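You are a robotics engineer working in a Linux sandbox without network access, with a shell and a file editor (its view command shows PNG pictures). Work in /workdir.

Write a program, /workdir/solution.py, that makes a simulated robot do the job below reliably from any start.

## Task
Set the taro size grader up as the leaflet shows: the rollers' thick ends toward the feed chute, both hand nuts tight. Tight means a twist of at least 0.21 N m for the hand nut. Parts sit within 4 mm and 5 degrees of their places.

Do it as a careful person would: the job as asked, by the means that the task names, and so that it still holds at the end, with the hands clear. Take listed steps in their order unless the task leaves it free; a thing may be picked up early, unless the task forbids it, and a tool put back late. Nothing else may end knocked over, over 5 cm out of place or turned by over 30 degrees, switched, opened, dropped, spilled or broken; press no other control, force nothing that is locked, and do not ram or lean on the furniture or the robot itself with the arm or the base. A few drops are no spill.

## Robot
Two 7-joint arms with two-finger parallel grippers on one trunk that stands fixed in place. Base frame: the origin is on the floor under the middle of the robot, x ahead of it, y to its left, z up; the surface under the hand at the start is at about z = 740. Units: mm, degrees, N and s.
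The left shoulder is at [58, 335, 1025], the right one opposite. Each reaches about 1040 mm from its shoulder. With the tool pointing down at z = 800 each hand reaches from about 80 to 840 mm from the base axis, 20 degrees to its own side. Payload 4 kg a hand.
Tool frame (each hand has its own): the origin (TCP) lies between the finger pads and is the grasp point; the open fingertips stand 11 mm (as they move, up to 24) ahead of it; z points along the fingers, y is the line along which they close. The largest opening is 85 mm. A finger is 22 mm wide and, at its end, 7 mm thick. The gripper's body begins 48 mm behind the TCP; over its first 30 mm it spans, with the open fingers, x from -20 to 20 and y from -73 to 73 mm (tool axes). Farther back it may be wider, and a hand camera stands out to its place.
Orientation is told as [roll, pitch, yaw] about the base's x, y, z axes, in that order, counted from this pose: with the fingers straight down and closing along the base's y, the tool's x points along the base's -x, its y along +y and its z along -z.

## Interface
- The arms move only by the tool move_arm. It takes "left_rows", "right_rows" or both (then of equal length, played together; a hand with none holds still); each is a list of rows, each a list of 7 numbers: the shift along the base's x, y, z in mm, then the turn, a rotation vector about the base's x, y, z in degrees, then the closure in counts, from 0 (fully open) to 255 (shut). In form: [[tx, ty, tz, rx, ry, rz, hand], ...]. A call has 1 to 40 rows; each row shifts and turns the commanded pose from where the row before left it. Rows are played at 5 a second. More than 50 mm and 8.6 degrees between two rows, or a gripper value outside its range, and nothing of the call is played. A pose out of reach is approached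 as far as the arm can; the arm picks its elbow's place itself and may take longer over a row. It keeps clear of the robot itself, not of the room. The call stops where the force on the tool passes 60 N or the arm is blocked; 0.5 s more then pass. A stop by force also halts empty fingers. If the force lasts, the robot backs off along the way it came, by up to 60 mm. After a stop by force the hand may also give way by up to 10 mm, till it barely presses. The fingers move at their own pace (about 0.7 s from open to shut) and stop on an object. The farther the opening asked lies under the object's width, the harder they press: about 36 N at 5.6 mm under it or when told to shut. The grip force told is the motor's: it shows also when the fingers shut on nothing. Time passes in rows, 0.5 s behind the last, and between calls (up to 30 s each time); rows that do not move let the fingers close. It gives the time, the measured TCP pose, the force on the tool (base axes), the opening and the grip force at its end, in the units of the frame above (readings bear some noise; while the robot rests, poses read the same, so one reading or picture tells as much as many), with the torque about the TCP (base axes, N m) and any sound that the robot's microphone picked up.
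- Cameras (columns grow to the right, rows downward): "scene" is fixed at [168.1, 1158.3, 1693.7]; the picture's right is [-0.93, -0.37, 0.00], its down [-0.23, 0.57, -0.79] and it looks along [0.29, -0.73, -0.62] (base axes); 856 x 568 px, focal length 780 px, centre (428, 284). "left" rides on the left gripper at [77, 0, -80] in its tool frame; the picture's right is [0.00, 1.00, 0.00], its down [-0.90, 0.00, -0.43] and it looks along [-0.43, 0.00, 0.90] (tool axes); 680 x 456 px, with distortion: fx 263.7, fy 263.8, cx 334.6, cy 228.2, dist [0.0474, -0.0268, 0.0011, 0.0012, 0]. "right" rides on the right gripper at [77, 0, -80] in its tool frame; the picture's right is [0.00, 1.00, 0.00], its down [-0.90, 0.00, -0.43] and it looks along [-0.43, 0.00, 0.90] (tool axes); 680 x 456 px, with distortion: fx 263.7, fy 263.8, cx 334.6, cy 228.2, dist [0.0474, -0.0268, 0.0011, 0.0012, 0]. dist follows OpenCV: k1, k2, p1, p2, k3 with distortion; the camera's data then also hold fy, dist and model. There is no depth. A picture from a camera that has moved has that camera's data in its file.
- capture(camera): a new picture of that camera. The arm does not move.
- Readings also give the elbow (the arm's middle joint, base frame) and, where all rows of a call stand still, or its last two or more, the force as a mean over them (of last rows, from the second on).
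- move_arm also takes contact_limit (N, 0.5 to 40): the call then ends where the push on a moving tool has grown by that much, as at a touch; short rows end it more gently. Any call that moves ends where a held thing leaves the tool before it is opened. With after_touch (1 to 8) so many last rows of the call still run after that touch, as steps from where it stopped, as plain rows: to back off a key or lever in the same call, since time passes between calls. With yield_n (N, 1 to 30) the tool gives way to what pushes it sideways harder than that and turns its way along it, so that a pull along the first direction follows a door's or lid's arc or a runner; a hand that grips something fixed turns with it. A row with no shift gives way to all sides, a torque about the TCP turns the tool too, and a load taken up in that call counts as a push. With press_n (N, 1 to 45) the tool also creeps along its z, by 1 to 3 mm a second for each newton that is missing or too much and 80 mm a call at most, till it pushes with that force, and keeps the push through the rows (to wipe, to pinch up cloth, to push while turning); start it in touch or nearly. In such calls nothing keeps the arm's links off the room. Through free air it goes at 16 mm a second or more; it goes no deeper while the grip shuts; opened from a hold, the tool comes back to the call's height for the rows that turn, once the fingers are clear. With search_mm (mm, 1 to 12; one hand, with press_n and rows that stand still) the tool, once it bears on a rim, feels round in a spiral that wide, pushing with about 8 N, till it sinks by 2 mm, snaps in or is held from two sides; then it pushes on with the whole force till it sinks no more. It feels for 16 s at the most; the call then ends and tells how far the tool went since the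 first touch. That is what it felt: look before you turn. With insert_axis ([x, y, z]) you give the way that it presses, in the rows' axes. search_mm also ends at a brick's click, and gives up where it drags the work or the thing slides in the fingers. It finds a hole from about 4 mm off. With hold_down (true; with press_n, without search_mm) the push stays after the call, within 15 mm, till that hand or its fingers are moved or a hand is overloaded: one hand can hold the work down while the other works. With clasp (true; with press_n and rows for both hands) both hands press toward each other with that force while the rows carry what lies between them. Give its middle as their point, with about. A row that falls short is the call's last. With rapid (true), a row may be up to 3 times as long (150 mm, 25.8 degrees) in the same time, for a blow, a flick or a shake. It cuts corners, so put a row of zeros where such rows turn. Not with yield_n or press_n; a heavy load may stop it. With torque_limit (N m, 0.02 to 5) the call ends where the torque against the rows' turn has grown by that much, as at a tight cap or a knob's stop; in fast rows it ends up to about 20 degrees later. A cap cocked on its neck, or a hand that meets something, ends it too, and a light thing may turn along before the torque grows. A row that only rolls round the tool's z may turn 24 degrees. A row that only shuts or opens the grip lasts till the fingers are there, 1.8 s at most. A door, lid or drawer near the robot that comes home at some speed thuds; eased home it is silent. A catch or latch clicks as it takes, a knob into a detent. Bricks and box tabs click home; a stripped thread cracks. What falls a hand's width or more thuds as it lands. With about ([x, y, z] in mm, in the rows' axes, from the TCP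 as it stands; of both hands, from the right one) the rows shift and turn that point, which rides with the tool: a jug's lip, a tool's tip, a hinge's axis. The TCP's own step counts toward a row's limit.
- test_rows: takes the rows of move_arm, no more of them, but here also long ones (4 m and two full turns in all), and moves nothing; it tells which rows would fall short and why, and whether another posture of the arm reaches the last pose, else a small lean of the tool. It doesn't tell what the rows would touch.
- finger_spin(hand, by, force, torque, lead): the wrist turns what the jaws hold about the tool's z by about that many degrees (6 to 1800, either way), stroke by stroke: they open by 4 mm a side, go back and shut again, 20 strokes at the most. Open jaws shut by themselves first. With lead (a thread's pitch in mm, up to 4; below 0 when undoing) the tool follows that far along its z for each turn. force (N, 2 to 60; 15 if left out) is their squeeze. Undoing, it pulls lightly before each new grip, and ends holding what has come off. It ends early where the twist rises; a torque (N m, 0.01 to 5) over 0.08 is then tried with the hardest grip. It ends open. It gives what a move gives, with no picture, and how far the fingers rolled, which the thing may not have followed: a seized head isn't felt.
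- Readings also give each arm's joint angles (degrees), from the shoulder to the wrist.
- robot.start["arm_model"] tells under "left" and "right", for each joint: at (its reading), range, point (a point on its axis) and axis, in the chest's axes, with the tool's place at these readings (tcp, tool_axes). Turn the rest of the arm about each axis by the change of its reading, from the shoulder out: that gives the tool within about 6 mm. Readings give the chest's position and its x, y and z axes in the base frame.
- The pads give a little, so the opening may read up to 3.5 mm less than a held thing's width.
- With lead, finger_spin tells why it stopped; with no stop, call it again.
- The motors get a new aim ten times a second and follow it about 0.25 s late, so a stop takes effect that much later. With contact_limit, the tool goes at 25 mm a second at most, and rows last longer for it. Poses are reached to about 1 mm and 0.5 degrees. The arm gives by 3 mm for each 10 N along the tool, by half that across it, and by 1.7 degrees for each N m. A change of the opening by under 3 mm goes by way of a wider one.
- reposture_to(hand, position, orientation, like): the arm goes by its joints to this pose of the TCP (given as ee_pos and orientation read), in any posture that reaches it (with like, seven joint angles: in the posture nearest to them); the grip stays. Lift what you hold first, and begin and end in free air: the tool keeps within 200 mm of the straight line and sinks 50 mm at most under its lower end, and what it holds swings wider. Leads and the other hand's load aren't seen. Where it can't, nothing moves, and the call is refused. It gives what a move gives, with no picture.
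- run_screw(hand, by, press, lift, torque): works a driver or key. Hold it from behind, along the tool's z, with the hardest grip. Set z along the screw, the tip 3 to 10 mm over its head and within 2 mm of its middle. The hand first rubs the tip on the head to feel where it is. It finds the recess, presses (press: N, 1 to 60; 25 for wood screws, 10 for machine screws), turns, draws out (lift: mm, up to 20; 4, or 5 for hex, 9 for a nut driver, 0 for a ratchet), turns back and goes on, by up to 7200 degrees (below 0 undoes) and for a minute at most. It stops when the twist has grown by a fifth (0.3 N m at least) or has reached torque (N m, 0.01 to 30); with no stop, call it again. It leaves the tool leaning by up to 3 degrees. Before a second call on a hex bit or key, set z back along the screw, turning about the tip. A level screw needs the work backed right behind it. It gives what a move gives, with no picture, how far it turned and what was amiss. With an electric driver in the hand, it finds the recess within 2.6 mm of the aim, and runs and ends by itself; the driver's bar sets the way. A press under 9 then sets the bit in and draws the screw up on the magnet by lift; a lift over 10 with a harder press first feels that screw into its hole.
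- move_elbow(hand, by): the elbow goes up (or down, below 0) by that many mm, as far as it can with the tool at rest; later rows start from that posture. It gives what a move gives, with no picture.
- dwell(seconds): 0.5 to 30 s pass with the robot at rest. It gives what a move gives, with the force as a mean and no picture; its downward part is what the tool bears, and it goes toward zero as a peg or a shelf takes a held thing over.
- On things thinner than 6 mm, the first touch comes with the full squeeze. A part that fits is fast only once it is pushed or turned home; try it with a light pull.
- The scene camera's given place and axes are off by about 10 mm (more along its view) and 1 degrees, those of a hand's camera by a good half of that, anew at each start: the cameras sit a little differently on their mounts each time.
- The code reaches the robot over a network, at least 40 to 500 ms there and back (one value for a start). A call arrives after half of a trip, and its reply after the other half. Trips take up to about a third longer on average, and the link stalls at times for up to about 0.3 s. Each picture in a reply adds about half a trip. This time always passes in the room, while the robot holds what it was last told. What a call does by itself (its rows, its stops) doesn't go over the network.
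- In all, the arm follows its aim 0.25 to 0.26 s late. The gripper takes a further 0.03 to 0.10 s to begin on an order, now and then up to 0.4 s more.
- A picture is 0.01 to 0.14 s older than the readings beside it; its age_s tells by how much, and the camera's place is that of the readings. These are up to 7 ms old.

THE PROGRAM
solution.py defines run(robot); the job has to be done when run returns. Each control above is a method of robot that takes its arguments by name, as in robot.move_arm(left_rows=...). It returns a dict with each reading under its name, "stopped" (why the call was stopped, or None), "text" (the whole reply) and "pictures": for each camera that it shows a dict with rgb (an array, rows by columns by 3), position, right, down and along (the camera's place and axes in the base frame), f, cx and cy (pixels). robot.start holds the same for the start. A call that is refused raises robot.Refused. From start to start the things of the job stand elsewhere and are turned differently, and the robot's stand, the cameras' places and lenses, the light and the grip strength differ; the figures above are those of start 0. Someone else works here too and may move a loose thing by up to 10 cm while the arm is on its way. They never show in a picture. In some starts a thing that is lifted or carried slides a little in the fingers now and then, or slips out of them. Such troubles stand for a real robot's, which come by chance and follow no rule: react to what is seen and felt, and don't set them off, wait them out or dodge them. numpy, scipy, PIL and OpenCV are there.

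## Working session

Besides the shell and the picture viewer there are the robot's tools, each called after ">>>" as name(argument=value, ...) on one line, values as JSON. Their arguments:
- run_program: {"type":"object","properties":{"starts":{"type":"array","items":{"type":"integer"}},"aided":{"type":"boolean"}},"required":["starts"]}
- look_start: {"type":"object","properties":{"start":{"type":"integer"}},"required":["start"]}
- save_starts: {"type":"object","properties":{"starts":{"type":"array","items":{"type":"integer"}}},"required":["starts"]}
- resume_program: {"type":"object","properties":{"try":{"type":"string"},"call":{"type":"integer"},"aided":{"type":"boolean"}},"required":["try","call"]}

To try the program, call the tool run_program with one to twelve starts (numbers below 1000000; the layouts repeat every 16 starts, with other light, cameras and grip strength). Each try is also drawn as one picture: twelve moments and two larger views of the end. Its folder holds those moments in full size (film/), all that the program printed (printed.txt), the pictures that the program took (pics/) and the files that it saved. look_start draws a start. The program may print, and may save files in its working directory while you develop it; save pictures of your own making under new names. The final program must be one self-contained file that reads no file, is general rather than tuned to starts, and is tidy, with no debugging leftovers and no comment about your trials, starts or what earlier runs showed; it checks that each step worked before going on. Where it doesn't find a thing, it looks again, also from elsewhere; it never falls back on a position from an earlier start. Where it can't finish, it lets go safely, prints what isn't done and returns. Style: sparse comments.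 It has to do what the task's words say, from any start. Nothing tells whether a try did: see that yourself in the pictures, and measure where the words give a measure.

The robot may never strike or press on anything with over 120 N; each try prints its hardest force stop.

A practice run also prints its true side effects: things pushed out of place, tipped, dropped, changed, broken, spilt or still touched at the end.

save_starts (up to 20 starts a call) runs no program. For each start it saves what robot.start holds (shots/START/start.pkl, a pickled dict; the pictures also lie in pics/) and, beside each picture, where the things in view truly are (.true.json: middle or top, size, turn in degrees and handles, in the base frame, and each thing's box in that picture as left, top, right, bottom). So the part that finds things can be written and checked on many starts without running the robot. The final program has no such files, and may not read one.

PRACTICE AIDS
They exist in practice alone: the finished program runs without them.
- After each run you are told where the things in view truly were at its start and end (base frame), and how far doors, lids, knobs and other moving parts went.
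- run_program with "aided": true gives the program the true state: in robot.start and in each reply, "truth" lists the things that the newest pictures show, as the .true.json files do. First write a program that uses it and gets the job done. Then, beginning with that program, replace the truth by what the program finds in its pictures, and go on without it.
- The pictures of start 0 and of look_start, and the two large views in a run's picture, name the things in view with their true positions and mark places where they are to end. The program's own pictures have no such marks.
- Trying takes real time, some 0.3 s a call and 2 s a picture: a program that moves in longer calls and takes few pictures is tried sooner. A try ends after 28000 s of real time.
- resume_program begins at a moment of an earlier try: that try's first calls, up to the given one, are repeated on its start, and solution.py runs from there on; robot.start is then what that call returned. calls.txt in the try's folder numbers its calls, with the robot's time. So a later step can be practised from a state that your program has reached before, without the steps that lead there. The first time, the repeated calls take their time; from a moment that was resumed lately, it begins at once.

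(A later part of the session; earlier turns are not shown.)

```bash
cd /workdir && cat src/i_job.py dev/rec.py dev/run1.py dev/build.sh dev/tr.sh
```

```text
# ---------------------------------------------------------------- the job

TIGHT = 0.3


def check(stopped):
    if stopped:
        raise Setback(stopped)


class Job:
    def __init__(self, robot):
        self.robot = robot
        self.arms = [Arm(robot, hand) for hand in HANDS]
        for arm, other in zip(self.arms, self.arms[::-1]):
            arm.neighbour = other.body()
        self.scene = None
        self.holder = self.held = self.grasp = None

    def hand(self, arm, opening=0):
        load = (self.held.model, inv(self.grasp.tool)) if arm is self.holder else None
        return Hand(arm, self.scene.obstacles(self.held) if self.scene else [], max(arm.opening, opening), load)

    def go(self, arm, goal, opening=None):
        """Moves one hand, once the other is out of the way."""
        if goal is None:
            raise Setback("there is no room for the hand")
        for other in self.arms:
            if other is not arm and norm(other.pose[:3, 3] - other.parking[:3, 3]) > 30:
                self.go_alone(other, other.parking)
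        self.go_alone(arm, goal, opening)

    def go_alone(self, arm, goal, opening=None):
        poses = self.hand(arm, opening or 0).route(goal) if self.scene else arm.sweep(arm.aim, goal)
        check(arm.travel(poses, opening, most_turn=45 if arm.side < 0 else 100))

    def withdraw(self, arm, direction, least=30):
        """Moves the hand carefully out into the open."""
        out = self.hand(arm).way_out(arm.aim, direction, least)
        out = arm.within_reach(moved(arm.aim, direction * least)) if out is None else out
        check(arm.play(glide(arm.aim, out, step=12, turn_step=3)))

    def look_from(self, arm, pose):
        self.go(arm, arm.within_reach(pose), 85)
        return arm.look()

    def survey(self):
        """Finds the grader, corrects both cameras' mounts on it, and finds all else."""
        views, close, grader = [], [], None
        for arm in self.arms[::-1]:
            self.go_alone(arm, arm.parking)
        for arm in self.arms:
            views.append(self.look_from(arm, moved(arm.parking, (60, -50 * arm.side, 0))))
            for x, y, z in ((680, 330, 1060), (540, 60, 1080)):
                close.append(self.look_from(arm, pointing((x, arm.side * y, z), 180, (0, -25))))
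            grader = find_grader(close[-2:]) if grader is None else grader
            if grader is None:
                raise Setback("the grader is not to be seen")
            for y, yaw, lean in ((-40, 90, 12), (120, 0, 5), (200, -90, 8), (330, 0, 0)):
                close.append(self.look_from(arm, grader @ pointing((-50, arm.side * y, 225), 180 + arm.side * yaw, (0, -lean))))
            views.append(self.look_from(arm, pointing((380, arm.side * 60, 1030), 180, (0, -10))))
        grader = fit(GRADER, grader, close, reaches=(10, 10, 6, 4, 2.5), calibrate=True).pose
        own = {arm.hand: fit(GRADER, grader, [v for v in close if v.mount is arm.mount], reaches=(2.5, 2, 2), calibrate=True)
               for arm in self.arms}
        self.scene = Scene({hand: found.pose for hand, found in own.items()})
        trace('grader', untwist(self.scene.grader), [a.mount for a in self.arms], [(untwist(f.pose), f.match) for f in own.values()])
        self.scene.find_surroundings(views + close)
        self.scene.search(views + close)

    def look_at(self, arm, centre, distance, earlier):
        self.go(arm, viewpoint(arm, self.scene, centre, distance, earlier), 85)
        return arm.look()

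    def look_round(self, part):
        """Looks for a part from several sides of where it last was."""
        arm = min(self.arms, key=lambda a: norm(a.shoulder - part.last_seen))
        views = []
        for distance in (200, 200, 200, 280):
            views.append(self.look_at(arm, np.r_[part.last_seen[:2], TABLE + 20], distance, views))
            if len(views) > 1:
                self.scene.search(views)
                if part.pose is not None:
                    return

    def take(self, part, move):
        arm, grasp, part.pose = move.arm, move.grasp, move.source
        tool = part.pose @ grasp.tool
        self.go(arm, Hand(arm, self.scene.obstacles(), grasp.opening).way_out(tool, -tool[:3, 2], 45), grasp.opening)
        on_table = abs(carry(part.pose, part.model.corners)[:, 2].min() - TABLE) < 0.5 or part.kind is ROLLER
        pose = self.scene.measure(part, [part.pose @ slip for slip in part.kind.mistaken], [arm.look()], ON_TABLE if on_table else SET_DOWN)
        part.last_seen = part.pose[:3, 3]
        shift, part.pose = np.inf if pose is None else part.shift_to(pose), pose
        if shift > 6:
            raise Setback("it is not where it was")
        tool = part.pose @ grasp.tool
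        near = tool @ at(z=-32)
        check(arm.feel(near) or arm.settle(near, 1.5 * part.kind.play))
        stopped = arm.feel(tool, step=3)
        trace('at grasp', untwist(inv(tool) @ arm.pose))
        if stopped and norm((arm.pose - tool)[:3, 3]) > 3:
            raise Setback(stopped)
        arm.settle(tool, 1.5 * part.kind.play)
        miss = untwist(inv(tool) @ arm.pose)
        arm.play([], opening=0, rest=3)
        trace('closed', arm.opening, arm.force, miss)
        if abs(arm.opening - grasp.width) > min(4, 0.6 * grasp.width):
            part.pose = None
            arm.play([], opening=grasp.opening, rest=3)
            raise Setback("the fingers did not close on it")
        self.holder, self.held, self.grasp = arm, part, grasp._replace(tool=grasp.tool @ twist(miss * (1, 0, 1, 0, 1, 0)))
        self.withdraw(arm, Z)
        trace('lifted', arm.opening, arm.force, self.robot.last[arm.hand + '_torque'])

    def check_hold(self, view):
        """Measures how the part sits in the fingers."""
        arm, part = self.holder, self.held
        part.pose = arm.pose @ inv(self.grasp.tool)
        pose = self.scene.in_hand(part, view, arm.pose @ at(z=fingertip(self.grasp.width) - 10))
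        if pose is None:
            raise Setback("it is not in the fingers as it was")
        part.pose, self.grasp = pose, self.grasp._replace(tool=inv(pose) @ arm.pose)

    def put(self, target):
        arm, part = self.holder, self.held
        seat, reach = target is part.goal, part.model.radius * 1.2
        self.go(arm, self.hand(arm).way_out(target @ self.grasp.tool, Z))
        for attempt in range(3):
            view = arm.look()
            self.check_hold(view)
            target = self.scene.seat(part, arm.hand, view) if seat else target
            tool = target @ self.grasp.tool
            over = moved(tool, Z * (part.kind.entry + 3 if seat else 5))
            if over[2, 3] < arm.aim[2, 3] - 30:
                check(arm.settle(moved(tool, Z * (arm.aim[2, 3] - tool[2, 3])), 1.2))
            check(arm.feel(over) or arm.settle(over, part.kind.play if seat else 3, reach))
            trace('over', (arm.pose - over)[:3, 3], untwist(inv(over) @ arm.pose)[3:], arm.force)
            check(arm.press(2.5, tool[2, 3]))
            height = arm.pose[2, 3] - tool[2, 3]
            trace('down', (arm.pose - tool)[:3, 3], untwist(inv(tool) @ arm.pose)[3:], arm.force, self.robot.last[arm.hand + '_torque'])
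            if height < 2.5 or not seat or part.kind is NUT:
                break
            if part.kind is BAR and height > 15:
                check(arm.play([], rest=3, press_n=6, search_mm=4, insert_axis=[0, 0, -1]))
                check(arm.press(2.5, tool[2, 3]))
            else:
                check(arm.press(3, tool[2, 3], yield_n=1))
            height = arm.pose[2, 3] - tool[2, 3]
            trace('yielded', (arm.pose - tool)[:3, 3], untwist(inv(tool) @ arm.pose)[3:], arm.force, self.robot.last[arm.hand + '_torque'])
            if height < 2.5:
                break
            self.withdraw(arm, Z, 10)
        else:
            raise Setback("it does not go in")
        if seat and part.kind is NUT:
            arm.look()
            for k in range(8):
                reply = arm.read(self.robot.finger_spin(hand=arm.hand, by=720, force=15, torque=TIGHT, lead=1.25))
                trace('spin', (arm.pose - tool)[:3, 3], arm.opening, arm.force, arm.roll)
                arm.look()
                if 'twist' in reply['text'] or 'tight' in reply['text']:
                    break
        self.let_go(target, seat)

    def let_go(self, target, seat):
        arm, part = self.holder, self.held
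        arm.play([], opening=max(let_go_opening(self.grasp), arm.opening), rest=3)
        trace('opened', arm.opening, arm.force)
        part.pose, part.last_seen, self.holder, self.held = target, target[:3, 3], None, None
        self.withdraw(arm, -arm.pose[:3, 2], 45)
        views = [arm.look()]
        if seat:
            views.append(self.look_at(arm, carry(target, part.model.centre), 70 + 0.4 * part.model.radius, views))
        part.pose = self.scene.measure(part, [target], views, SET_DOWN if seat else ON_TABLE)
        if part.pose is None:
            raise Setback("it did not stay where it was put")
        miss = untwist(inv(target) @ part.pose)
        part.fitted = seat and norm(miss[:3]) < 3.5 and norm(miss[3:]) < 3.5
        trace('RESULT', part.kind.name, part.fitted, miss)

    def next_move(self, waiting):
        def plan(part):
            return Planner(self.scene, self.arms, part).direct()

        plans = [plan(part) for part in waiting] if len(waiting) == 2 and waiting[0].kind is waiting[1].kind else None
        if plans:
            first, second = waiting
            first.pose, second.pose = second.pose, first.pose
            swapped = [plan(part) for part in waiting]
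            if sum(min(cost, 30) for cost, _ in swapped) < sum(min(cost, 30) for cost, _ in plans):
                plans = swapped
            else:
                first.pose, second.pose = second.pose, first.pose
        for part, (_, move) in zip(waiting, plans or map(plan, waiting)):
            if move:
                return part, move
        for part in waiting:
            move = Planner(self.scene, self.arms, part).staged()[1]
            if move:
                return part, move
        raise Setback("no grasp reaches it")

    def do_step(self, step):
        for _ in range(2 * len(step) + 4):
            waiting = [part for part in step if not part.fitted]
            if not waiting:
                return
            try:
                for part in self.scene.missing():
                    self.look_round(part)
                part, move = self.next_move(waiting)
                trace('PLAN', part.kind.name, move.arm.hand, 'seat' if move.target is part.goal else 'stage', fmt(move.source @ move.grasp.tool), '->', fmt(move.target @ move.grasp.tool), move.grasp.opening)
                self.take(part, move)
                self.put(move.target)
            except Setback as setback:
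                trace('SETBACK', setback)
                self.robot.capture(camera='scene')
                if self.held or 'not where' not in str(setback):
                    raise

    def work(self):
        self.survey()
        for step in self.scene.steps[FIRST_STEP:]:
            self.do_step(step)
        for arm in self.arms:
            self.go(arm, arm.parking)


# ---- development only
import pickle, time, traceback
np.set_printoptions(precision=2, suppress=True, linewidth=250)
_T = open('trace.txt', 'w'); _R = []
def trace(*a):
    print(f'[{_R[0].n} t={_R[0].last["t"]:.0f} cpu={time.process_time():.0f}]' if _R else '', *a, file=_T, flush=True)
def fmt(T):
    y, l = yaw_and_lean(T); return '(%d,%d,%d y%d l%d,%d)' % (*T[:3, 3], y, *l)
FIRST_STEP = 0
class Recorder:
    def __init__(s, robot):
        s._r = robot; s.start = robot.start; s.Refused = robot.Refused; s.log = []; s.last = robot.start
        s._f = open('log.pkl', 'wb'); s._put('start', {}, robot.start); s.n = 0; _R.append(s)
    def _put(s, name, kw, reply):
        r = dict(reply)
        r['pictures'] = {c: {k: v for k, v in p.items() if k != 'rgb'} for c, p in reply.get('pictures', {}).items()}
        pickle.dump((name, kw, r), s._f); s._f.flush()
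    def __getattr__(s, name):
        def call(**kw):
            reply = getattr(s._r, name)(**kw); s.n += 1
            s._put(name, kw, reply)
            if name != 'capture': s.last = reply
            extra = [l for l in reply.get('text', '').split('\n') if l and not l.startswith(('left_', 'right_', 't:', 'chest', 'left joints allow', 'right joints allow', 'truth'))]
            if name == 'move_elbow': extra = [l for l in extra if 'out of reach' not in l]
            if name != 'capture' and (extra or reply.get('stopped')):
                trace('   *', name, {k: v for k, v in kw.items() if not k.endswith('rows')}, ' | '.join(extra).replace('; the commanded pose now lies on the row\'s line, as far along as the tool got', '').replace('the force on the tool changed by as much as was asked', 'touch'))
            return reply
        return call
def run(robot):
    try:
        Job(Recorder(robot)).work()
    except Exception:
        trace(traceback.format_exc()); print(traceback.format_exc()[-300:])
#!/bin/bash
# usage: build.sh [extra files...]  -> solution.py
cd /workdir; cat src/[a-y]_*.py "$@" > solution.py; python3 -m py_compile solution.py && wc -l solution.py
#!/bin/bash
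# tr.sh run [from-call] [to-call]
awk -v a=${2:-0} -v b=${3:-9999} '/^\[/{n=substr($1,2)+0} /^\[/ && n>=a && n<=b' /workdir/runs/$1/trace.txt | sed 's/ t=[0-9]* cpu=[0-9]*//; s/  */ /g; s/keeper //; s/hand nut/nut/; s/\[ /[/g' | cut -c1-${W:-190}
```

```bash
cd /workdir && cat src/c_vision.py src/d_search.py
```

```text
# ---------------------------------------------------------------- pictures

CAMERA_MOUNT = at(76.9, 0, -80) @ turn(Y, -25.47) @ turn(Z, 90)
MOUNT_SPREAD = np.array([5, 5, 8, 0.6, 0.6, 0.6, 0.001])
CANVAS = (760, 500)
HUES = {"red": (-2, 17), "orange": (24, 11), "yellow": (49, 15), "green": (125, 50), "blue": (222, 28)}


def ramp(value, low, high):
    return np.clip((value - low) / (high - low), 0, 1)


def camera_pose(picture):
    T = np.eye(4)
    axes = np.array([picture["right"], picture["down"], picture["along"]]).T
    T[:3, :3] = Rotation.from_matrix(axes).as_matrix()
    T[:3, 3] = picture["position"]
    return T


class View:
    """An undistorted, white-balanced picture from a hand camera."""

    def __init__(self, picture, mount, opening):
        self.mount, self.opening = mount, opening
        self.nominal = camera_pose(picture)
        self.tool = self.nominal @ inv(CAMERA_MOUNT)
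        self.focal = picture["f"]
        self.middle = np.array(CANVAS) / 2
        lens = np.array([[picture["f"], 0, picture["cx"] - 0.5],
                         [0, picture.get("fy", picture["f"]), picture["cy"] - 0.5], [0, 0, 1]])
        ideal = np.array([[self.focal, 0, self.middle[0]], [0, self.focal, self.middle[1]], [0, 0, 1]])
        u, v = cv2.initUndistortRectifyMap(lens, np.array(picture.get("dist", [0.0] * 5)), None, ideal,
                                           CANVAS, cv2.CV_32FC1)
        height, width = picture["rgb"].shape[:2]
        self.inside = (u > 2) & (u < width - 3) & (v > 2) & (v < height - 3)
        rgb = cv2.remap(picture["rgb"], u, v, cv2.INTER_CUBIC, borderMode=cv2.BORDER_REPLICATE).astype(np.float32)
        some = rgb[self.inside][::11]
        plain = some[(some.max(1) > 60) & (some.max(1) < 250) & (np.ptp(some, axis=1) < 0.4 * some.max(1))]
        plain = plain[plain.sum(1) >= np.median(plain.sum(1))] if len(plain) > 50 else np.full((1, 3), 150.0)
        self.rgb = rgb / np.median(plain, axis=0).astype(np.float32)
        self.layers = {}

    def pose(self, mount=None):
        return self.nominal @ twist(self.mount if mount is None else mount)

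    def project(self, points, mount=None):
        mount = self.mount if mount is None else mount
        c = carry(inv(self.pose(mount)), points)
        uv = self.focal * (1 + mount[6]) * c[..., :2] / np.maximum(c[..., 2:], 1.0) + self.middle
        return np.where(c[..., 2:] > 1, uv, -1e4)

    def on_plane(self, uv, z):
        T = self.pose()
        ray = T[:3, :3] @ np.r_[(uv - self.middle) / (self.focal * (1 + self.mount[6])), 1]
        return T[:3, 3] + ray * (z - T[2, 3]) / min(ray[2], -1e-3)

    def flatten(self, image, plane, size):
        """The image as it lies on a plane; the plane's x and y axes are one pixel long."""
        focal = self.focal * (1 + self.mount[6])
        lens = np.array([[focal, 0, self.middle[0]], [0, focal, self.middle[1]], [0, 0, 1]])
        homography = lens @ (inv(self.pose()) @ plane)[:3, [0, 1, 3]]
        ahead = homography[2, 0] * np.arange(size[0]) + homography[2, 1] * np.arange(size[1])[:, None] > -homography[2, 2]
        return cv2.warpPerspective(image, homography, size, flags=cv2.INTER_LINEAR | cv2.WARP_INVERSE_MAP) * ahead

    def unhidden(self, blockers):
        """Where neither the hand nor one of the blockers is in the picture."""
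        mask = sum((self.silhouette(model.solids, pose) for model, pose in blockers), np.zeros_like(self.clear()))
        return ((cv2.dilate(mask, np.ones((3, 3))) == 0) * self.clear()).astype(np.float32)

    def silhouette(self, solids, pose):
        mask = np.zeros(CANVAS[::-1], np.uint8)
        camera = self.pose()
        for solid in solids:
            corners = carry(pose, solid.corners)
            depth = (corners - camera[:3, 3]) @ camera[:3, 2] - 10
            front, back = depth > 0, depth <= 0
            if front.any():
                share = (depth[front, None] / (depth[front, None] - depth[None, back]))[..., None]
                cut = corners[front, None] * (1 - share) + corners[None, back] * share
                uv = self.project(np.vstack([corners[front], cut.reshape(-1, 3)]))
                cv2.fillConvexPoly(mask, cv2.convexHull(np.round(uv * 8).astype(np.int32)), 1, shift=3)
        return mask

    def clear(self):
        """Where the picture shows the scene and not the hand itself."""
        key = ("clear", *np.round(self.mount, 0))
        if key not in self.layers:
            hand = self.silhouette(fingers(self.opening), self.tool)
            margin = 7 if self.mount.any() else 41
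            self.layers[key] = (self.inside & (cv2.dilate(hand, np.ones((margin, margin))) == 0)).astype(np.uint8)
        return self.layers[key]

    def likeness(self, colour):
        """How much each pixel looks like a colour, from 0 to 1."""
        if colour not in self.layers:
            soft = cv2.GaussianBlur(self.rgb, (0, 0), 0.7)
            hue, saturation, value = cv2.split(cv2.cvtColor(soft, cv2.COLOR_RGB2HSV))
            if colour in HUES:
                centre, width = HUES[colour]
                layer = (ramp(abs(wrap(hue - centre)), width + 3, width - 3) * ramp(saturation, 0.22, 0.42)
                         * ramp(value, 0.04, 0.08))
            else:
                small = cv2.resize(soft.min(2) * self.inside, None, fx=0.25, fy=0.25, interpolation=cv2.INTER_AREA)
                ground = cv2.morphologyEx(small, cv2.MORPH_CLOSE, np.ones((17, 17)))
                ground = cv2.resize(cv2.blur(ground, (5, 5)), CANVAS) + 0.02
                if colour == "black":
                    layer = ramp(value / ground, 0.8, 0.45) * ramp(saturation, 0.45, 0.3)
                elif colour == "ink":
                    layer = ramp(soft.min(2) / ground, 0.9, 0.4)
                else:
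                    tint = cv2.GaussianBlur(np.log((abs(soft[..., 2]) + 0.02) / (abs(soft[..., 0]) + 0.02)), (0, 0), 1)
                    layer = np.maximum(ramp(tint, 0.025, 0.06), ramp(value, 0.55, 0.4)) * ramp(saturation, 0.3, 0.2)
            self.layers[colour] = layer.astype(np.float32)
        return self.layers[colour]


def sample(image, uv):
    uv = uv.astype(np.float32)
    grid = uv if uv.ndim == 3 else uv[:, None]
    values = cv2.remap(image, grid[..., 0], grid[..., 1], cv2.INTER_LINEAR)
    return values if uv.ndim == 3 else values[:, 0]


def visible_edges(view, model, pose, blockers=()):
    """The model's edge samples in sight: index, pixel, outward normal, and whether they bound a colour."""
    eye = view.pose()[:3, 3]
    local_eye = carry(inv(pose), eye)
    sight = unit(local_eye - model.points)
    first, second = (sight * model.first).sum(1), (sight * model.second).sum(1)
    rim = first * second < 0
    uv = view.project(carry(pose, model.points))
    wanted = np.where(model.painted, first > 0.25, rim | (~model.smooth & (first > 0)))
    index = np.flatnonzero(wanted & (sample(view.clear(), uv) > 0))
    if len(index):
        index = index[~model.hides(model.points[index] + 0.5 * sight[index], local_eye)]
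    for other, other_pose in blockers:
        if len(index):
            back = inv(other_pose)
            index = index[~other.hides(carry(back @ pose, model.points[index] + 2 * sight[index]), carry(back, eye))]
    if not len(index):
        return index, np.zeros((0, 2)), np.zeros((0, 2)), np.zeros(0, bool)
    points, uv, painted = model.points[index], uv[index], model.painted[index]
    tangent = view.project(carry(pose, points + 0.1 * model.along[index])) - uv
    outward = model.second[index] + model.first[index] * ~painted[:, None]
    outward = view.project(carry(pose, points + 0.1 * outward)) - uv
    normal = unit(tangent[:, ::-1] * (1, -1))
    normal *= np.where((normal * outward).sum(1) < 0, -1, 1)[:, None]
    bounds = model.colour[index] != ""
    if (bounds & ~painted).any():
        body = view.silhouette([s for s in model.solids if s.colour], pose)
        bounds &= painted | (rim[index] & (sample(body, uv + 2.5 * normal) == 0))
    return index, uv, normal, bounds


def find_edges(view, colours, uv, normal, bounds, reach):
    """The offset along each normal to the likeliest edge in the picture, and that edge's strength."""
    steps = np.arange(-reach - 3, reach + 3.1, 0.5)
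    line = uv[:, None] + normal[:, None] * steps[:, None]
    side = normal[:, None, ::-1] * (1, -1)
    profile = sum(sample(view.rgb, line + k * side) for k in (-1, 0, 1)) / 3
    slope = norm(cv2.Sobel(cv2.GaussianBlur(profile, (5, 1), 1.0), -1, 1, 0, ksize=1), axis=2)
    score = np.minimum(slope, 0.15) + 0.1 * slope
    for colour in set(colours[bounds]):
        rows = bounds & (colours == colour)
        like = sample(view.likeness(colour), line[rows])
        step = np.roll(like, 5, 1) - np.roll(like, -5, 1)
        score[rows] *= np.clip(2 * step, 0.1 if reach < 4 else 0, 1)
    peak = (slope >= np.roll(slope, 1, 1)) & (slope > np.roll(slope, -1, 1)) & (abs(steps) <= reach)
    score *= peak & (sample(view.clear(), line) > 0)
    best = (score / (1 + (steps / reach) ** 2)).argmax(1).clip(1, len(steps) - 2)
    rows = np.arange(len(uv))
    before, top, after = (slope[rows, best + k] for k in (-1, 0, 1))
    offset = steps[best] + 0.25 * (after - before) / np.maximum(2 * top - before - after, 1e-6)
    return offset, np.where(score[rows, best] > 0.008, top, 0)


Fit = namedtuple("Fit", "pose match weakest count")
NEAR = 230.0
ON_TABLE = np.array([30, 30, 1e-3, 1e-4, 1e-4, 20])
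FREE = np.array([15, 15, 15, 10, 10, 10.0])


def fit(model, pose, views, spread=ON_TABLE, reaches=(16, 10, 6, 4, 2.5, 2), blockers=(), axes=None,
        calibrate=False, tolerance=1.0):
    """Moves a model onto the edges in the views, within a prior spread along the given axes.

    With calibrate, the views' camera mounts are corrected too.
    """
    axes = at(*carry(pose, model.centre)) if axes is None else axes
    mounts = list({id(v.mount): v.mount for v in views}.values()) if calibrate else []
    prior = np.concatenate([spread] + [MOUNT_SPREAD] * len(mounts))
    state = np.concatenate([np.zeros(6)] + mounts)
    slot = {id(m): slice(6 + 7 * k, 13 + 7 * k) for k, m in enumerate(mounts)}
    held_in_axes = inv(axes) @ pose

    def misses(values, view, points, normal, target):
        mount = values[slot[id(view.mount)]] if calibrate else None
        uv = view.project(carry(axes @ twist(values) @ held_in_axes, points), mount)
        return ((uv - target) * normal).sum(1)

    for reach in reaches:
        current, pairs, shares = axes @ twist(state) @ held_in_axes, [], []
        for view in views:
            index, uv, normal, bounds = visible_edges(view, model, current, blockers)
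            if reach > 5 and bounds.sum() > 10:
                index, uv, normal, bounds = index[bounds], uv[bounds], normal[bounds], bounds[bounds]
            if len(index):
                distance = np.median(norm(carry(current, model.points[index]) - view.pose()[:3, 3], axis=1))
                zoom = np.clip(NEAR / distance, 1, 2)
                offset, strength = find_edges(view, model.colour[index], uv, normal, bounds, round(2 * reach * zoom) / 2)
                weight = ramp(strength, 0.015, 0.15) * np.where(bounds, 1, 0.4)
                shares.append(np.full(len(index), min(1, 60 / len(index))))
                pairs.append((weight, (view, model.points[index], normal / zoom, uv + normal * offset[:, None])))
        if not pairs:
            return Fit(pose, 0.0, 0.0, 0)
        weight = np.concatenate([w for w, _ in pairs])

        def errors(values):
            return np.concatenate([misses(values, *pair) for _, pair in pairs])

        error = errors(state)
        slope = np.array([errors(state + d) - error for d in np.diag(prior * 1e-3)]).T / (prior * 1e-3)
        step = np.zeros(len(state))
        for scale in reach * np.array([0.6, 0.4, 0.3, 0.2, 0.2]):
            trust = weight * np.concatenate(shares) / (1 + ((error + slope @ step) / scale) ** 2) / (0.3 * reach) ** 2
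            information = slope.T @ (slope * trust[:, None]) + np.diag(prior ** -2.0)
            step = -np.linalg.solve(information, slope.T @ (trust * error) + state / prior ** 2)
        state = state + step
        for mount in mounts:
            mount[:] = state[slot[id(mount)]]
    matched = (abs(errors(state)) < tolerance) & (weight > 0.02)
    support = [rows.T @ rows + np.diag(9 / prior ** 2) for rows in (slope[matched], slope)]
    weakest = np.linalg.eigvals(np.linalg.solve(support[1], support[0])).real.min()
    return Fit(axes @ twist(state) @ held_in_axes, matched.mean(), weakest, len(matched))


# ---------------------------------------------------------------- finding things

CELL = 3.0
MAP = (400, 560)
PRINTED = [(50, 72), (-50, 60), (-130, 65), (-175, 65), (115, 125), (15, 125), (35, 197), (65, 202)]
BLANK = [(-50, 20), (-150, 20), (150, 20), (-50, 125), (50, 153), (150, 100), (-150, 103), (88, 80), (12, 88)]


def map_plane(origin, z):
    """The grid on which pictures are laid flat, square to the grader."""
    return origin @ at(-CELL * MAP[0] / 2 - 90, -CELL * MAP[1] / 2, z) @ np.diag([CELL, CELL, 1, 1])


def find_grader(views):
    """Tries the frame on pairs of colour patches that lie as far apart as its labels do."""
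    guesses = []
    for view in views:
        patches = []
        for grade in GRADES:
            mask = ((view.likeness(grade) > 0.5) * view.clear()).astype(np.uint8)
            mask = cv2.morphologyEx(mask, cv2.MORPH_CLOSE, np.ones((7, 7)))
            for outline in cv2.findContours(mask, cv2.RETR_EXTERNAL, cv2.CHAIN_APPROX_SIMPLE)[0]:
                flat = np.array([view.on_plane(uv, TABLE + BAY_FLOOR)[:2] for uv in outline[:, 0]], np.float32)
                middle, size, _ = cv2.minAreaRect(flat)
                if 50 < max(size) < 85 and 8 < min(size) < 26:
                    patches.append((bay(grade), np.array(middle)))
        for (y0, first), (y1, second) in itertools.combinations(patches, 2):
            if y1 > y0 and abs(norm(second - first) - (y1 - y0)) < 15:
                pose = at(*first, TABLE, heading(second - first) - 90) @ at(-LABEL_ROW, -y0)
                guesses.append((y1 - y0, pose))
    guesses.sort(key=lambda guess: -guess[0])
    fits = [fit(GRADER, pose, views, reaches=(10, 6, 4, 4), tolerance=3) for _, pose in guesses[:2]]
    best = max(fits, key=lambda f: f.match, default=None)
    return best.pose if best and best.match > 0.45 else None


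def find_leaflet(views, grader):
    """Slides the leaflet's pattern of drawings and blanks about behind the grader."""
    spots = carry(CARD, np.c_[np.zeros(len(PRINTED + BLANK)), PRINTED + BLANK])
    signs = np.r_[np.full(len(PRINTED), 1 / len(PRINTED)), np.full(len(BLANK), -1 / len(BLANK))]
    shifts = level(np.mgrid[85:300:6, -400:400:8].reshape(2, -1).T, 0)
    layers = [(v, cv2.blur(v.likeness("ink"), (7, 7)), v.unhidden([(GRADER, grader)])) for v in views]
    guesses = []
    for yaw in range(-30, 31, 3):
        points = carry(grader, shifts[:, None] + carry(at(yaw=yaw), spots))
        ink, seen = 0.2, 0.5
        for view, layer, usable in layers:
            uv = view.project(points)
            weight = sample(usable, uv)
            ink, seen = ink + weight * sample(layer, uv), seen + weight
        scores = ink / seen @ signs
        guesses.append((scores.max(), grader @ at(*shifts[scores.argmax()], yaw)))
    score, pose = max(guesses, key=lambda guess: guess[0])
    return fit(LEAFLET, pose, views, ON_TABLE, (6, 4, 3), [(GRADER, grader)]).pose if score > 0.4 else None


def find_bench(views, grader, blockers):
    """The bench's extent in the grader's frame, from the dark lines along its edges."""
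    plane, total, seen = map_plane(grader, 0), 0, 0
    for view in views:
        weight = view.flatten(view.unhidden(blockers), plane, MAP)
        total, seen = total + weight * view.flatten(view.rgb.mean(2), plane, MAP), seen + weight
    light = np.ma.masked_where(seen < 0.9, total / np.maximum(seen, 0.9))
    limits = np.zeros((2, 2))
    for axis, side in itertools.product((0, 1), (0, 1)):
        order = slice(None, None, 2 * side - 1)
        lines = (light if axis else light.T)[order]
        place = (map_plane(np.eye(4), 0)[axis, 3] + CELL * np.arange(MAP[axis]))[order]
        middle = lines[:, lines.shape[1] // 4:lines.shape[1] * 5 // 6]
        fall = np.ma.median(middle[:-3] - middle[3:], axis=1).filled(0)
        fall *= (place[:-3] * (2 * side - 1) > 310) & (middle[3:].count(1) > 60)
        limits[side, axis] = place[1 + np.argmax(fall > 0.6 * fall.max())]
    return limits


def colour_contrast(model, pose, views, blockers):
    """By how much the model's colour is commoner within its outline than just outside it."""
    sums, counts = np.zeros(2), np.zeros(2)
    for view in views:
        camera, like = view.pose(), view.likeness(model.colour_name)
        body = view.silhouette([s for s in model.solids if s.colour], pose)
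        ring = cv2.dilate(body, np.ones((17, 17))) - cv2.dilate(body, np.ones((5, 5)))
        ring = ring * view.unhidden([(m, T) for m, T in blockers if m.colour_name == model.colour_name])
        rows, columns = np.nonzero(body * view.clear())
        pixels = np.c_[columns, rows][::1 + len(rows) // 300]
        rays = unit(np.c_[pixels - view.middle, np.full(len(pixels), view.focal)]) @ camera[:3, :3].T
        points = camera[:3, 3] + rays * (norm(carry(pose, model.centre) - camera[:3, 3]) - model.radius / 2)
        for other, other_pose in blockers:
            free = ~other.hides(carry(inv(other_pose), points), carry(inv(other_pose), camera[:3, 3]))
            pixels, points = pixels[free], points[free]
        sums += like[pixels[:, 1], pixels[:, 0]].sum(), (like * ring).sum()
        counts += len(pixels), ring.sum()
    inside, outside = sums / np.maximum(counts, 1)
    return inside - outside


def footprints(model, rest, views, masks, origin, limits):
    """Poses at which the model, resting so, fills a patch of its colour; the likeliest first."""
    corners = carry(rest, np.vstack([s.corners for s in model.solids if s.colour]))
    low, high = corners[:, 2].min(), corners[:, 2].max()
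    boxy = np.mean(np.minimum(corners[:, 2] - low, high - corners[:, 2]) < 1) > 0.4
    heights = [0.9 * low + 0.1 * high, 0.1 * low + 0.9 * high] if boxy else [(low + high) / 2]
    first = np.maximum((limits[0] - map_plane(np.eye(4), 0)[:2, 3]) // CELL, 0)
    size = tuple(int(n) for n in (limits[1] - limits[0]) // CELL)
    planes, total, seen = [map_plane(origin, z) @ at(*first) for z in heights], 0, 0
    for view, mask in zip(views, masks):
        weight = np.min([view.flatten(mask, plane, size) for plane in planes], axis=0)
        like = np.min([view.flatten(view.likeness(model.colour_name), plane, size) for plane in planes], axis=0)
        total, seen = total + weight * like, seen + weight
    evidence = ((total + 0.03) / (seen + 0.1)).astype(np.float32)
    half, scores = int(norm(corners[:, :2], axis=1).max() / CELL) + 6, []
    yaws = np.arange(0, 360, min(500 / model.radius, 30))
    for yaw in yaws:
        shape = np.zeros((2 * half + 1, 2 * half + 1), np.uint8)
        outline = cv2.convexHull(np.round((carry(at(yaw=yaw), corners)[:, :2] / CELL + half) * 8).astype(np.int32))
        cv2.fillConvexPoly(shape, outline, 1, shift=3)
        core, ring = cv2.erode(shape, np.ones((2, 2))), cv2.dilate(shape, np.ones((7, 7))) - shape
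        kernel = (core / core.sum() - ring / ring.sum()).astype(np.float32)
        scores.append(cv2.filter2D(evidence, -1, kernel, borderType=cv2.BORDER_CONSTANT))
    best, guesses = np.max(scores, axis=0), []
    while best.max() > 0.3 and len(guesses) < 4:
        row, column = np.unravel_index(best.argmax(), best.shape)
        x, y, _ = carry(map_plane(np.eye(4), 0), np.r_[first + (column, row), 0])
        guesses.append((best.max(), origin @ at(x, y, 0, yaws[np.argmax([s[row, column] for s in scores])]) @ rest))
        shape = np.round(carry(inv(planes[0]) @ guesses[-1][1] @ inv(rest), corners)[:, :2]).astype(np.int32)
        cv2.fillConvexPoly(best, cv2.convexHull(shape), 0)
        cv2.circle(best, (int(column), int(row)), 8, 0, -1)
    return guesses


def best_views(model, pose, views, blockers, count=3):
    """The views that show the most of a thing."""
    def shown(view):
        return len(visible_edges(view, model, pose, blockers)[0]) / norm(view.pose()[:3, 3] - pose[:3, 3])

    return sorted(views, key=shown)[-count:] if len(views) > count else views
```

>>> run_program(starts=[0,2,4,6,8,9], aided=true)

```text
start 0: the program ran to its end; ended at 835 s after 232 calls; force stops 0; side effects: none; picture: runs/011_start0/film.png
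truly, at the start (base frame, mm): green grade cup middle [775.0, -267.0, 768.0], turned -150.0 degrees; yellow grade cup middle [556.0, -425.0, 768.0], turned 127.0 degrees; orange grade cup middle [795.0, -438.0, 768.0], turned -19.0 degrees; red grade cup middle [581.0, -241.0, 768.0], turned 68.0 degrees; stepped roller middle [484.0, 43.0, 770.0], turned -87.0 degrees; keeper bar middle [393.0, 346.0, 745.0], turned 72.0 degrees; stepped roller middle [556.0, 46.0, 770.0], turned -87.0 degrees; keeper bar middle [643.0, 523.0, 745.0], turned 64.0 degrees; feed chute middle [688.0, 382.0, 766.0], turned -159.0 degrees; hand nut middle [355.0, 126.0, 749.0], turned -1.0 degrees; hand nut middle [405.0, 20.0, 749.0], turned 142.0 degrees; roller rest middle [519.0, 44.0, 756.0], turned -87.0 degrees
truly, at the end (base frame, mm): green grade cup middle [775.0, -267.0, 768.0], turned -150.0 degrees; yellow grade cup middle [556.0, -425.0, 768.0], turned 127.0 degrees; orange grade cup middle [795.0, -438.0, 768.0], turned -19.0 degrees; red grade cup middle [581.0, -241.0, 768.0], turned 68.0 degrees; stepped roller middle [484.0, 43.0, 770.0], turned -87.0 degrees; keeper bar middle [695.0, 204.0, 870.0], turned 90.0 degrees; stepped roller middle [556.0, 46.0, 770.0], turned -87.0 degrees; keeper bar middle [693.0, -154.0, 870.0], turned 90.0 degrees; feed chute middle [688.0, 382.0, 766.0], turned -159.0 degrees; hand nut middle [624.0, 204.0, 884.0], turned 48.0 degrees; hand nut middle [624.0, -154.0, 884.0], turned 135.0 degrees; roller rest middle [519.0, 44.0, 756.0], turned -87.0 degrees; leaflet middle [914.0, 47.0, 873.0], turned -95.0 degrees
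45 if arm.side < 0 else 100))
    ~~~~~^^^^^^^^^^^^^^^^^^^^^^^^^^^^^^^^^^^^^^^^^^^^^^^^^^^^^^^^^^^^^^^^^^^
  File "solution.py", line 1248, in check
    raise Setback(stopped)
<run_path>.Setback: stopped in row 6 (right hand): the held thing left the tool; the commanded pose is now the measured one

start 2: the program ran to its end; ended at 906 s after 270 calls; force stops 0; side effects: none; picture: runs/011_start2/film.png
truly, at the start (base frame, mm): green grade cup middle [631.0, -232.0, 768.0], turned -108.0 degrees; yellow grade cup middle [480.0, -383.0, 768.0], turned -5.0 degrees; orange grade cup middle [762.0, -304.0, 768.0], turned 8.0 degrees; red grade cup middle [376.0, -151.0, 768.0], turned -163.0 degrees; stepped roller middle [484.0, 45.0, 770.0], turned -90.0 degrees; keeper bar middle [554.0, 411.0, 745.0], turned -85.0 degrees; stepped roller middle [556.0, 45.0, 770.0], turned -90.0 degrees; keeper bar middle [387.0, 69.0, 745.0], turned -158.0 degrees; feed chute middle [858.0, 389.0, 766.0], turned -139.0 degrees; hand nut middle [568.0, 338.0, 749.0], turned -172.0 degrees; hand nut middle [432.0, 426.0, 749.0], turned 79.0 degrees; roller rest middle [519.0, 45.0, 756.0], turned -90.0 degrees
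truly, at the end (base frame, mm): green grade cup middle [631.0, -232.0, 768.0], turned -108.0 degrees; yellow grade cup middle [480.0, -383.0, 768.0], turned -5.0 degrees; orange grade cup middle [762.0, -304.0, 768.0], turned 8.0 degrees; red grade cup middle [376.0, -151.0, 768.0], turned -163.0 degrees; stepped roller middle [484.0, 45.0, 770.0], turned -90.0 degrees; keeper bar middle [694.0, 205.0, 870.0], turned -90.0 degrees; stepped roller middle [556.0, 45.0, 770.0], turned -90.0 degrees; keeper bar middle [694.0, -153.0, 870.0], turned 90.0 degrees; feed chute middle [695.0, 273.0, 903.0], turned -90.0 degrees; hand nut middle [624.0, 204.0, 884.0], turned -112.0 degrees; hand nut middle [624.0, -154.0, 884.0], turned 93.0 degrees

start 4: the program ran to its end; ended at 871 s after 197 calls; force stops 0; side effects: none; picture: runs/011_start4/film.png
truly, at the start (base frame, mm): green grade cup middle [691.0, -261.0, 768.0], turned -57.0 degrees; yellow grade cup middle [375.0, -325.0, 768.0], turned 16.0 degrees; orange grade cup middle [764.0, -421.0, 768.0], turned 159.0 degrees; red grade cup middle [548.0, -280.0, 768.0], turned 7.0 degrees; stepped roller middle [469.0, 72.0, 770.0], turned -87.0 degrees; keeper bar middle [459.0, 441.0, 745.0], turned -46.0 degrees; stepped roller middle [541.0, 76.0, 770.0], turned -87.0 degrees; keeper bar middle [683.0, 508.0, 745.0], turned -82.0 degrees; feed chute middle [637.0, 380.0, 766.0], turned -120.0 degrees; hand nut middle [471.0, 341.0, 749.0], turned 88.0 degrees; hand nut middle [397.0, 212.0, 749.0], turned 148.0 degrees; roller rest middle [504.0, 74.0, 756.0], turned -87.0 degrees
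truly, at the end (base frame, mm): green grade cup middle [691.0, -261.0, 768.0], turned -57.0 degrees; yellow grade cup middle [375.0, -325.0, 768.0], turned 16.0 degrees; orange grade cup middle [764.0, -421.0, 768.0], turned 159.0 degrees; red grade cup middle [548.0, -280.0, 768.0], turned 7.0 degrees; stepped roller middle [469.0, 72.0, 770.0], turned -87.0 degrees; keeper bar middle [695.0, -154.0, 870.0], turned 90.0 degrees; stepped roller middle [541.0, 76.0, 770.0], turned -87.0 degrees; keeper bar middle [693.0, 204.0, 870.0], turned -90.0 degrees; feed chute middle [695.0, 272.0, 903.0], turned -90.0 degrees; hand nut middle [624.0, 204.0, 884.0], turned 177.0 degrees; hand nut middle [624.0, -154.0, 884.0], turned 149.0 degrees

start 6: the program ran to its end; ended at 246 s after 98 calls; force stops 0; side effects: none; picture: runs/011_start6/film.png
truly, at the start (base frame, mm): green grade cup middle [751.0, -283.0, 768.0], turned -90.0 degrees; yellow grade cup middle [460.0, -404.0, 768.0], turned 134.0 degrees; orange grade cup middle [754.0, -448.0, 768.0], turned -55.0 degrees; red grade cup middle [569.0, -219.0, 768.0], turned -97.0 degrees; stepped roller middle [490.0, 62.0, 770.0], turned -91.0 degrees; keeper bar middle [565.0, 389.0, 745.0], turned -106.0 degrees; stepped roller middle [562.0, 61.0, 770.0], turned -91.0 degrees; keeper bar middle [572.0, 518.0, 745.0], turned 118.0 degrees; feed chute middle [743.0, 383.0, 766.0], turned -44.0 degrees; hand nut middle [414.0, 335.0, 749.0], turned 127.0 degrees; hand nut middle [390.0, -39.0, 749.0], turned -100.0 degrees; roller rest middle [525.0, 62.0, 756.0], turned -91.0 degrees
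truly, at the end (base frame, mm): green grade cup middle [751.0, -283.0, 768.0], turned -90.0 degrees; yellow grade cup middle [460.0, -404.0, 768.0], turned 134.0 degrees; orange grade cup middle [754.0, -448.0, 768.0], turned -55.0 degrees; red grade cup middle [569.0, -219.0, 768.0], turned -97.0 degrees; stepped roller middle [490.0, 62.0, 770.0], turned -91.0 degrees; keeper bar middle [693.0, -153.0, 870.0], turned -90.0 degrees; stepped roller middle [562.0, 61.0, 770.0], turned -91.0 degrees; keeper bar middle [694.0, 205.0, 870.0], turned 90.0 degrees; feed chute middle [743.0, 383.0, 766.0], turned -44.0 degrees; hand nut middle [414.0, 335.0, 749.0], turned 127.0 degrees; hand nut middle [390.0, -39.0, 749.0], turned -100.0 degrees; leaflet middle [892.0, 7.0, 873.0], turned -86.0 degrees; roller rest middle [525.0, 62.0, 756.0], turned -91.0 degrees
"solution.py", line 1275, in go_alone
    check(arm.travel(poses, opening, most_turn=45 if arm.side < 0 else 100))
    ~~~~~^^^^^^^^^^^^^^^^^^^^^^^^^^^^^^^^^^^^^^^^^^^^^^^^^^^^^^^^^^^^^^^^^^^
  File "solution.py", line 1248, in check
    raise Setback(stopped)
<run_path>.Setback: the arm fell short

start 8: the program ran to its end; ended at 767 s after 188 calls; force stops 0; side effects: none; picture: runs/011_start8/film.png
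truly, at the start (base frame, mm): green grade cup middle [732.0, -238.0, 768.0], turned -112.0 degrees; yellow grade cup middle [555.0, -426.0, 768.0], turned 168.0 degrees; orange grade cup middle [720.0, -393.0, 768.0], turned 33.0 degrees; red grade cup middle [464.0, -260.0, 768.0], turned -103.0 degrees; stepped roller middle [483.0, 50.0, 770.0], turned -92.0 degrees; keeper bar middle [346.0, 205.0, 745.0], turned -131.0 degrees; stepped roller middle [555.0, 48.0, 770.0], turned -92.0 degrees; keeper bar middle [431.0, 369.0, 745.0], turned -118.0 degrees; feed chute middle [704.0, 390.0, 766.0], turned 86.0 degrees; hand nut middle [396.0, 103.0, 749.0], turned 97.0 degrees; hand nut middle [487.0, 486.0, 749.0], turned -86.0 degrees; roller rest middle [518.0, 49.0, 756.0], turned -92.0 degrees
truly, at the end (base frame, mm): yellow grade cup middle [555.0, -426.0, 768.0], turned 168.0 degrees; red grade cup middle [464.0, -260.0, 768.0], turned -103.0 degrees; stepped roller middle [483.0, 50.0, 770.0], turned -92.0 degrees; keeper bar middle [695.0, -153.0, 870.0], turned 90.0 degrees; stepped roller middle [555.0, 48.0, 770.0], turned -92.0 degrees; keeper bar middle [693.0, 204.0, 870.0], turned -90.0 degrees; feed chute middle [709.0, 394.0, 766.0], turned 86.0 degrees; hand nut middle [624.0, 204.0, 884.0], turned -41.0 degrees; leaflet middle [904.0, 59.0, 873.0], turned -95.0 degrees; roller rest middle [518.0, 49.0, 756.0], turned -92.0 degrees
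(glide(arm.aim, out, step=12, turn_step=3)))
    ~~~~~^^^^^^^^^^^^^^^^^^^^^^^^^^^^^^^^^^^^^^^^^^^^^^^^^^^^^
  File "solution.py", line 1248, in check
    raise Setback(stopped)
<run_path>.Setback: stopped in row 8 (left hand): the held thing left the tool; the commanded pose is now the measured one

start 9: the program ran to its end; ended at 839 s after 202 calls; force stops 0; side effects: none; picture: runs/011_start9/film.png
truly, at the start (base frame, mm): green grade cup middle [694.0, -226.0, 768.0], turned -74.0 degrees; yellow grade cup middle [463.0, -378.0, 768.0], turned -64.0 degrees; orange grade cup middle [658.0, -398.0, 768.0], turned -62.0 degrees; red grade cup middle [476.0, -214.0, 768.0], turned 116.0 degrees; stepped roller middle [486.0, 69.0, 770.0], turned -90.0 degrees; keeper bar middle [590.0, 393.0, 745.0], turned -55.0 degrees; stepped roller middle [558.0, 68.0, 770.0], turned -90.0 degrees; keeper bar middle [425.0, 371.0, 745.0], turned -24.0 degrees; feed chute middle [785.0, 467.0, 766.0], turned 55.0 degrees; hand nut middle [541.0, 561.0, 749.0], turned 95.0 degrees; hand nut middle [420.0, 9.0, 749.0], turned 168.0 degrees; roller rest middle [521.0, 69.0, 756.0], turned -90.0 degrees
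truly, at the end (base frame, mm): green grade cup middle [694.0, -226.0, 768.0], turned -74.0 degrees; yellow grade cup middle [463.0, -378.0, 768.0], turned -64.0 degrees; orange grade cup middle [658.0, -398.0, 768.0], turned -62.0 degrees; red grade cup middle [476.0, -214.0, 768.0], turned 116.0 degrees; stepped roller middle [486.0, 69.0, 770.0], turned -90.0 degrees; keeper bar middle [694.0, -154.0, 870.0], turned -90.0 degrees; stepped roller middle [558.0, 68.0, 770.0], turned -90.0 degrees; keeper bar middle [695.0, 204.0, 870.0], turned -90.0 degrees; feed chute middle [694.0, 273.0, 903.0], turned -90.0 degrees; hand nut middle [624.0, 204.0, 884.0], turned -15.0 degrees; hand nut middle [624.0, -154.0, 884.0], turned 80.0 degrees
```

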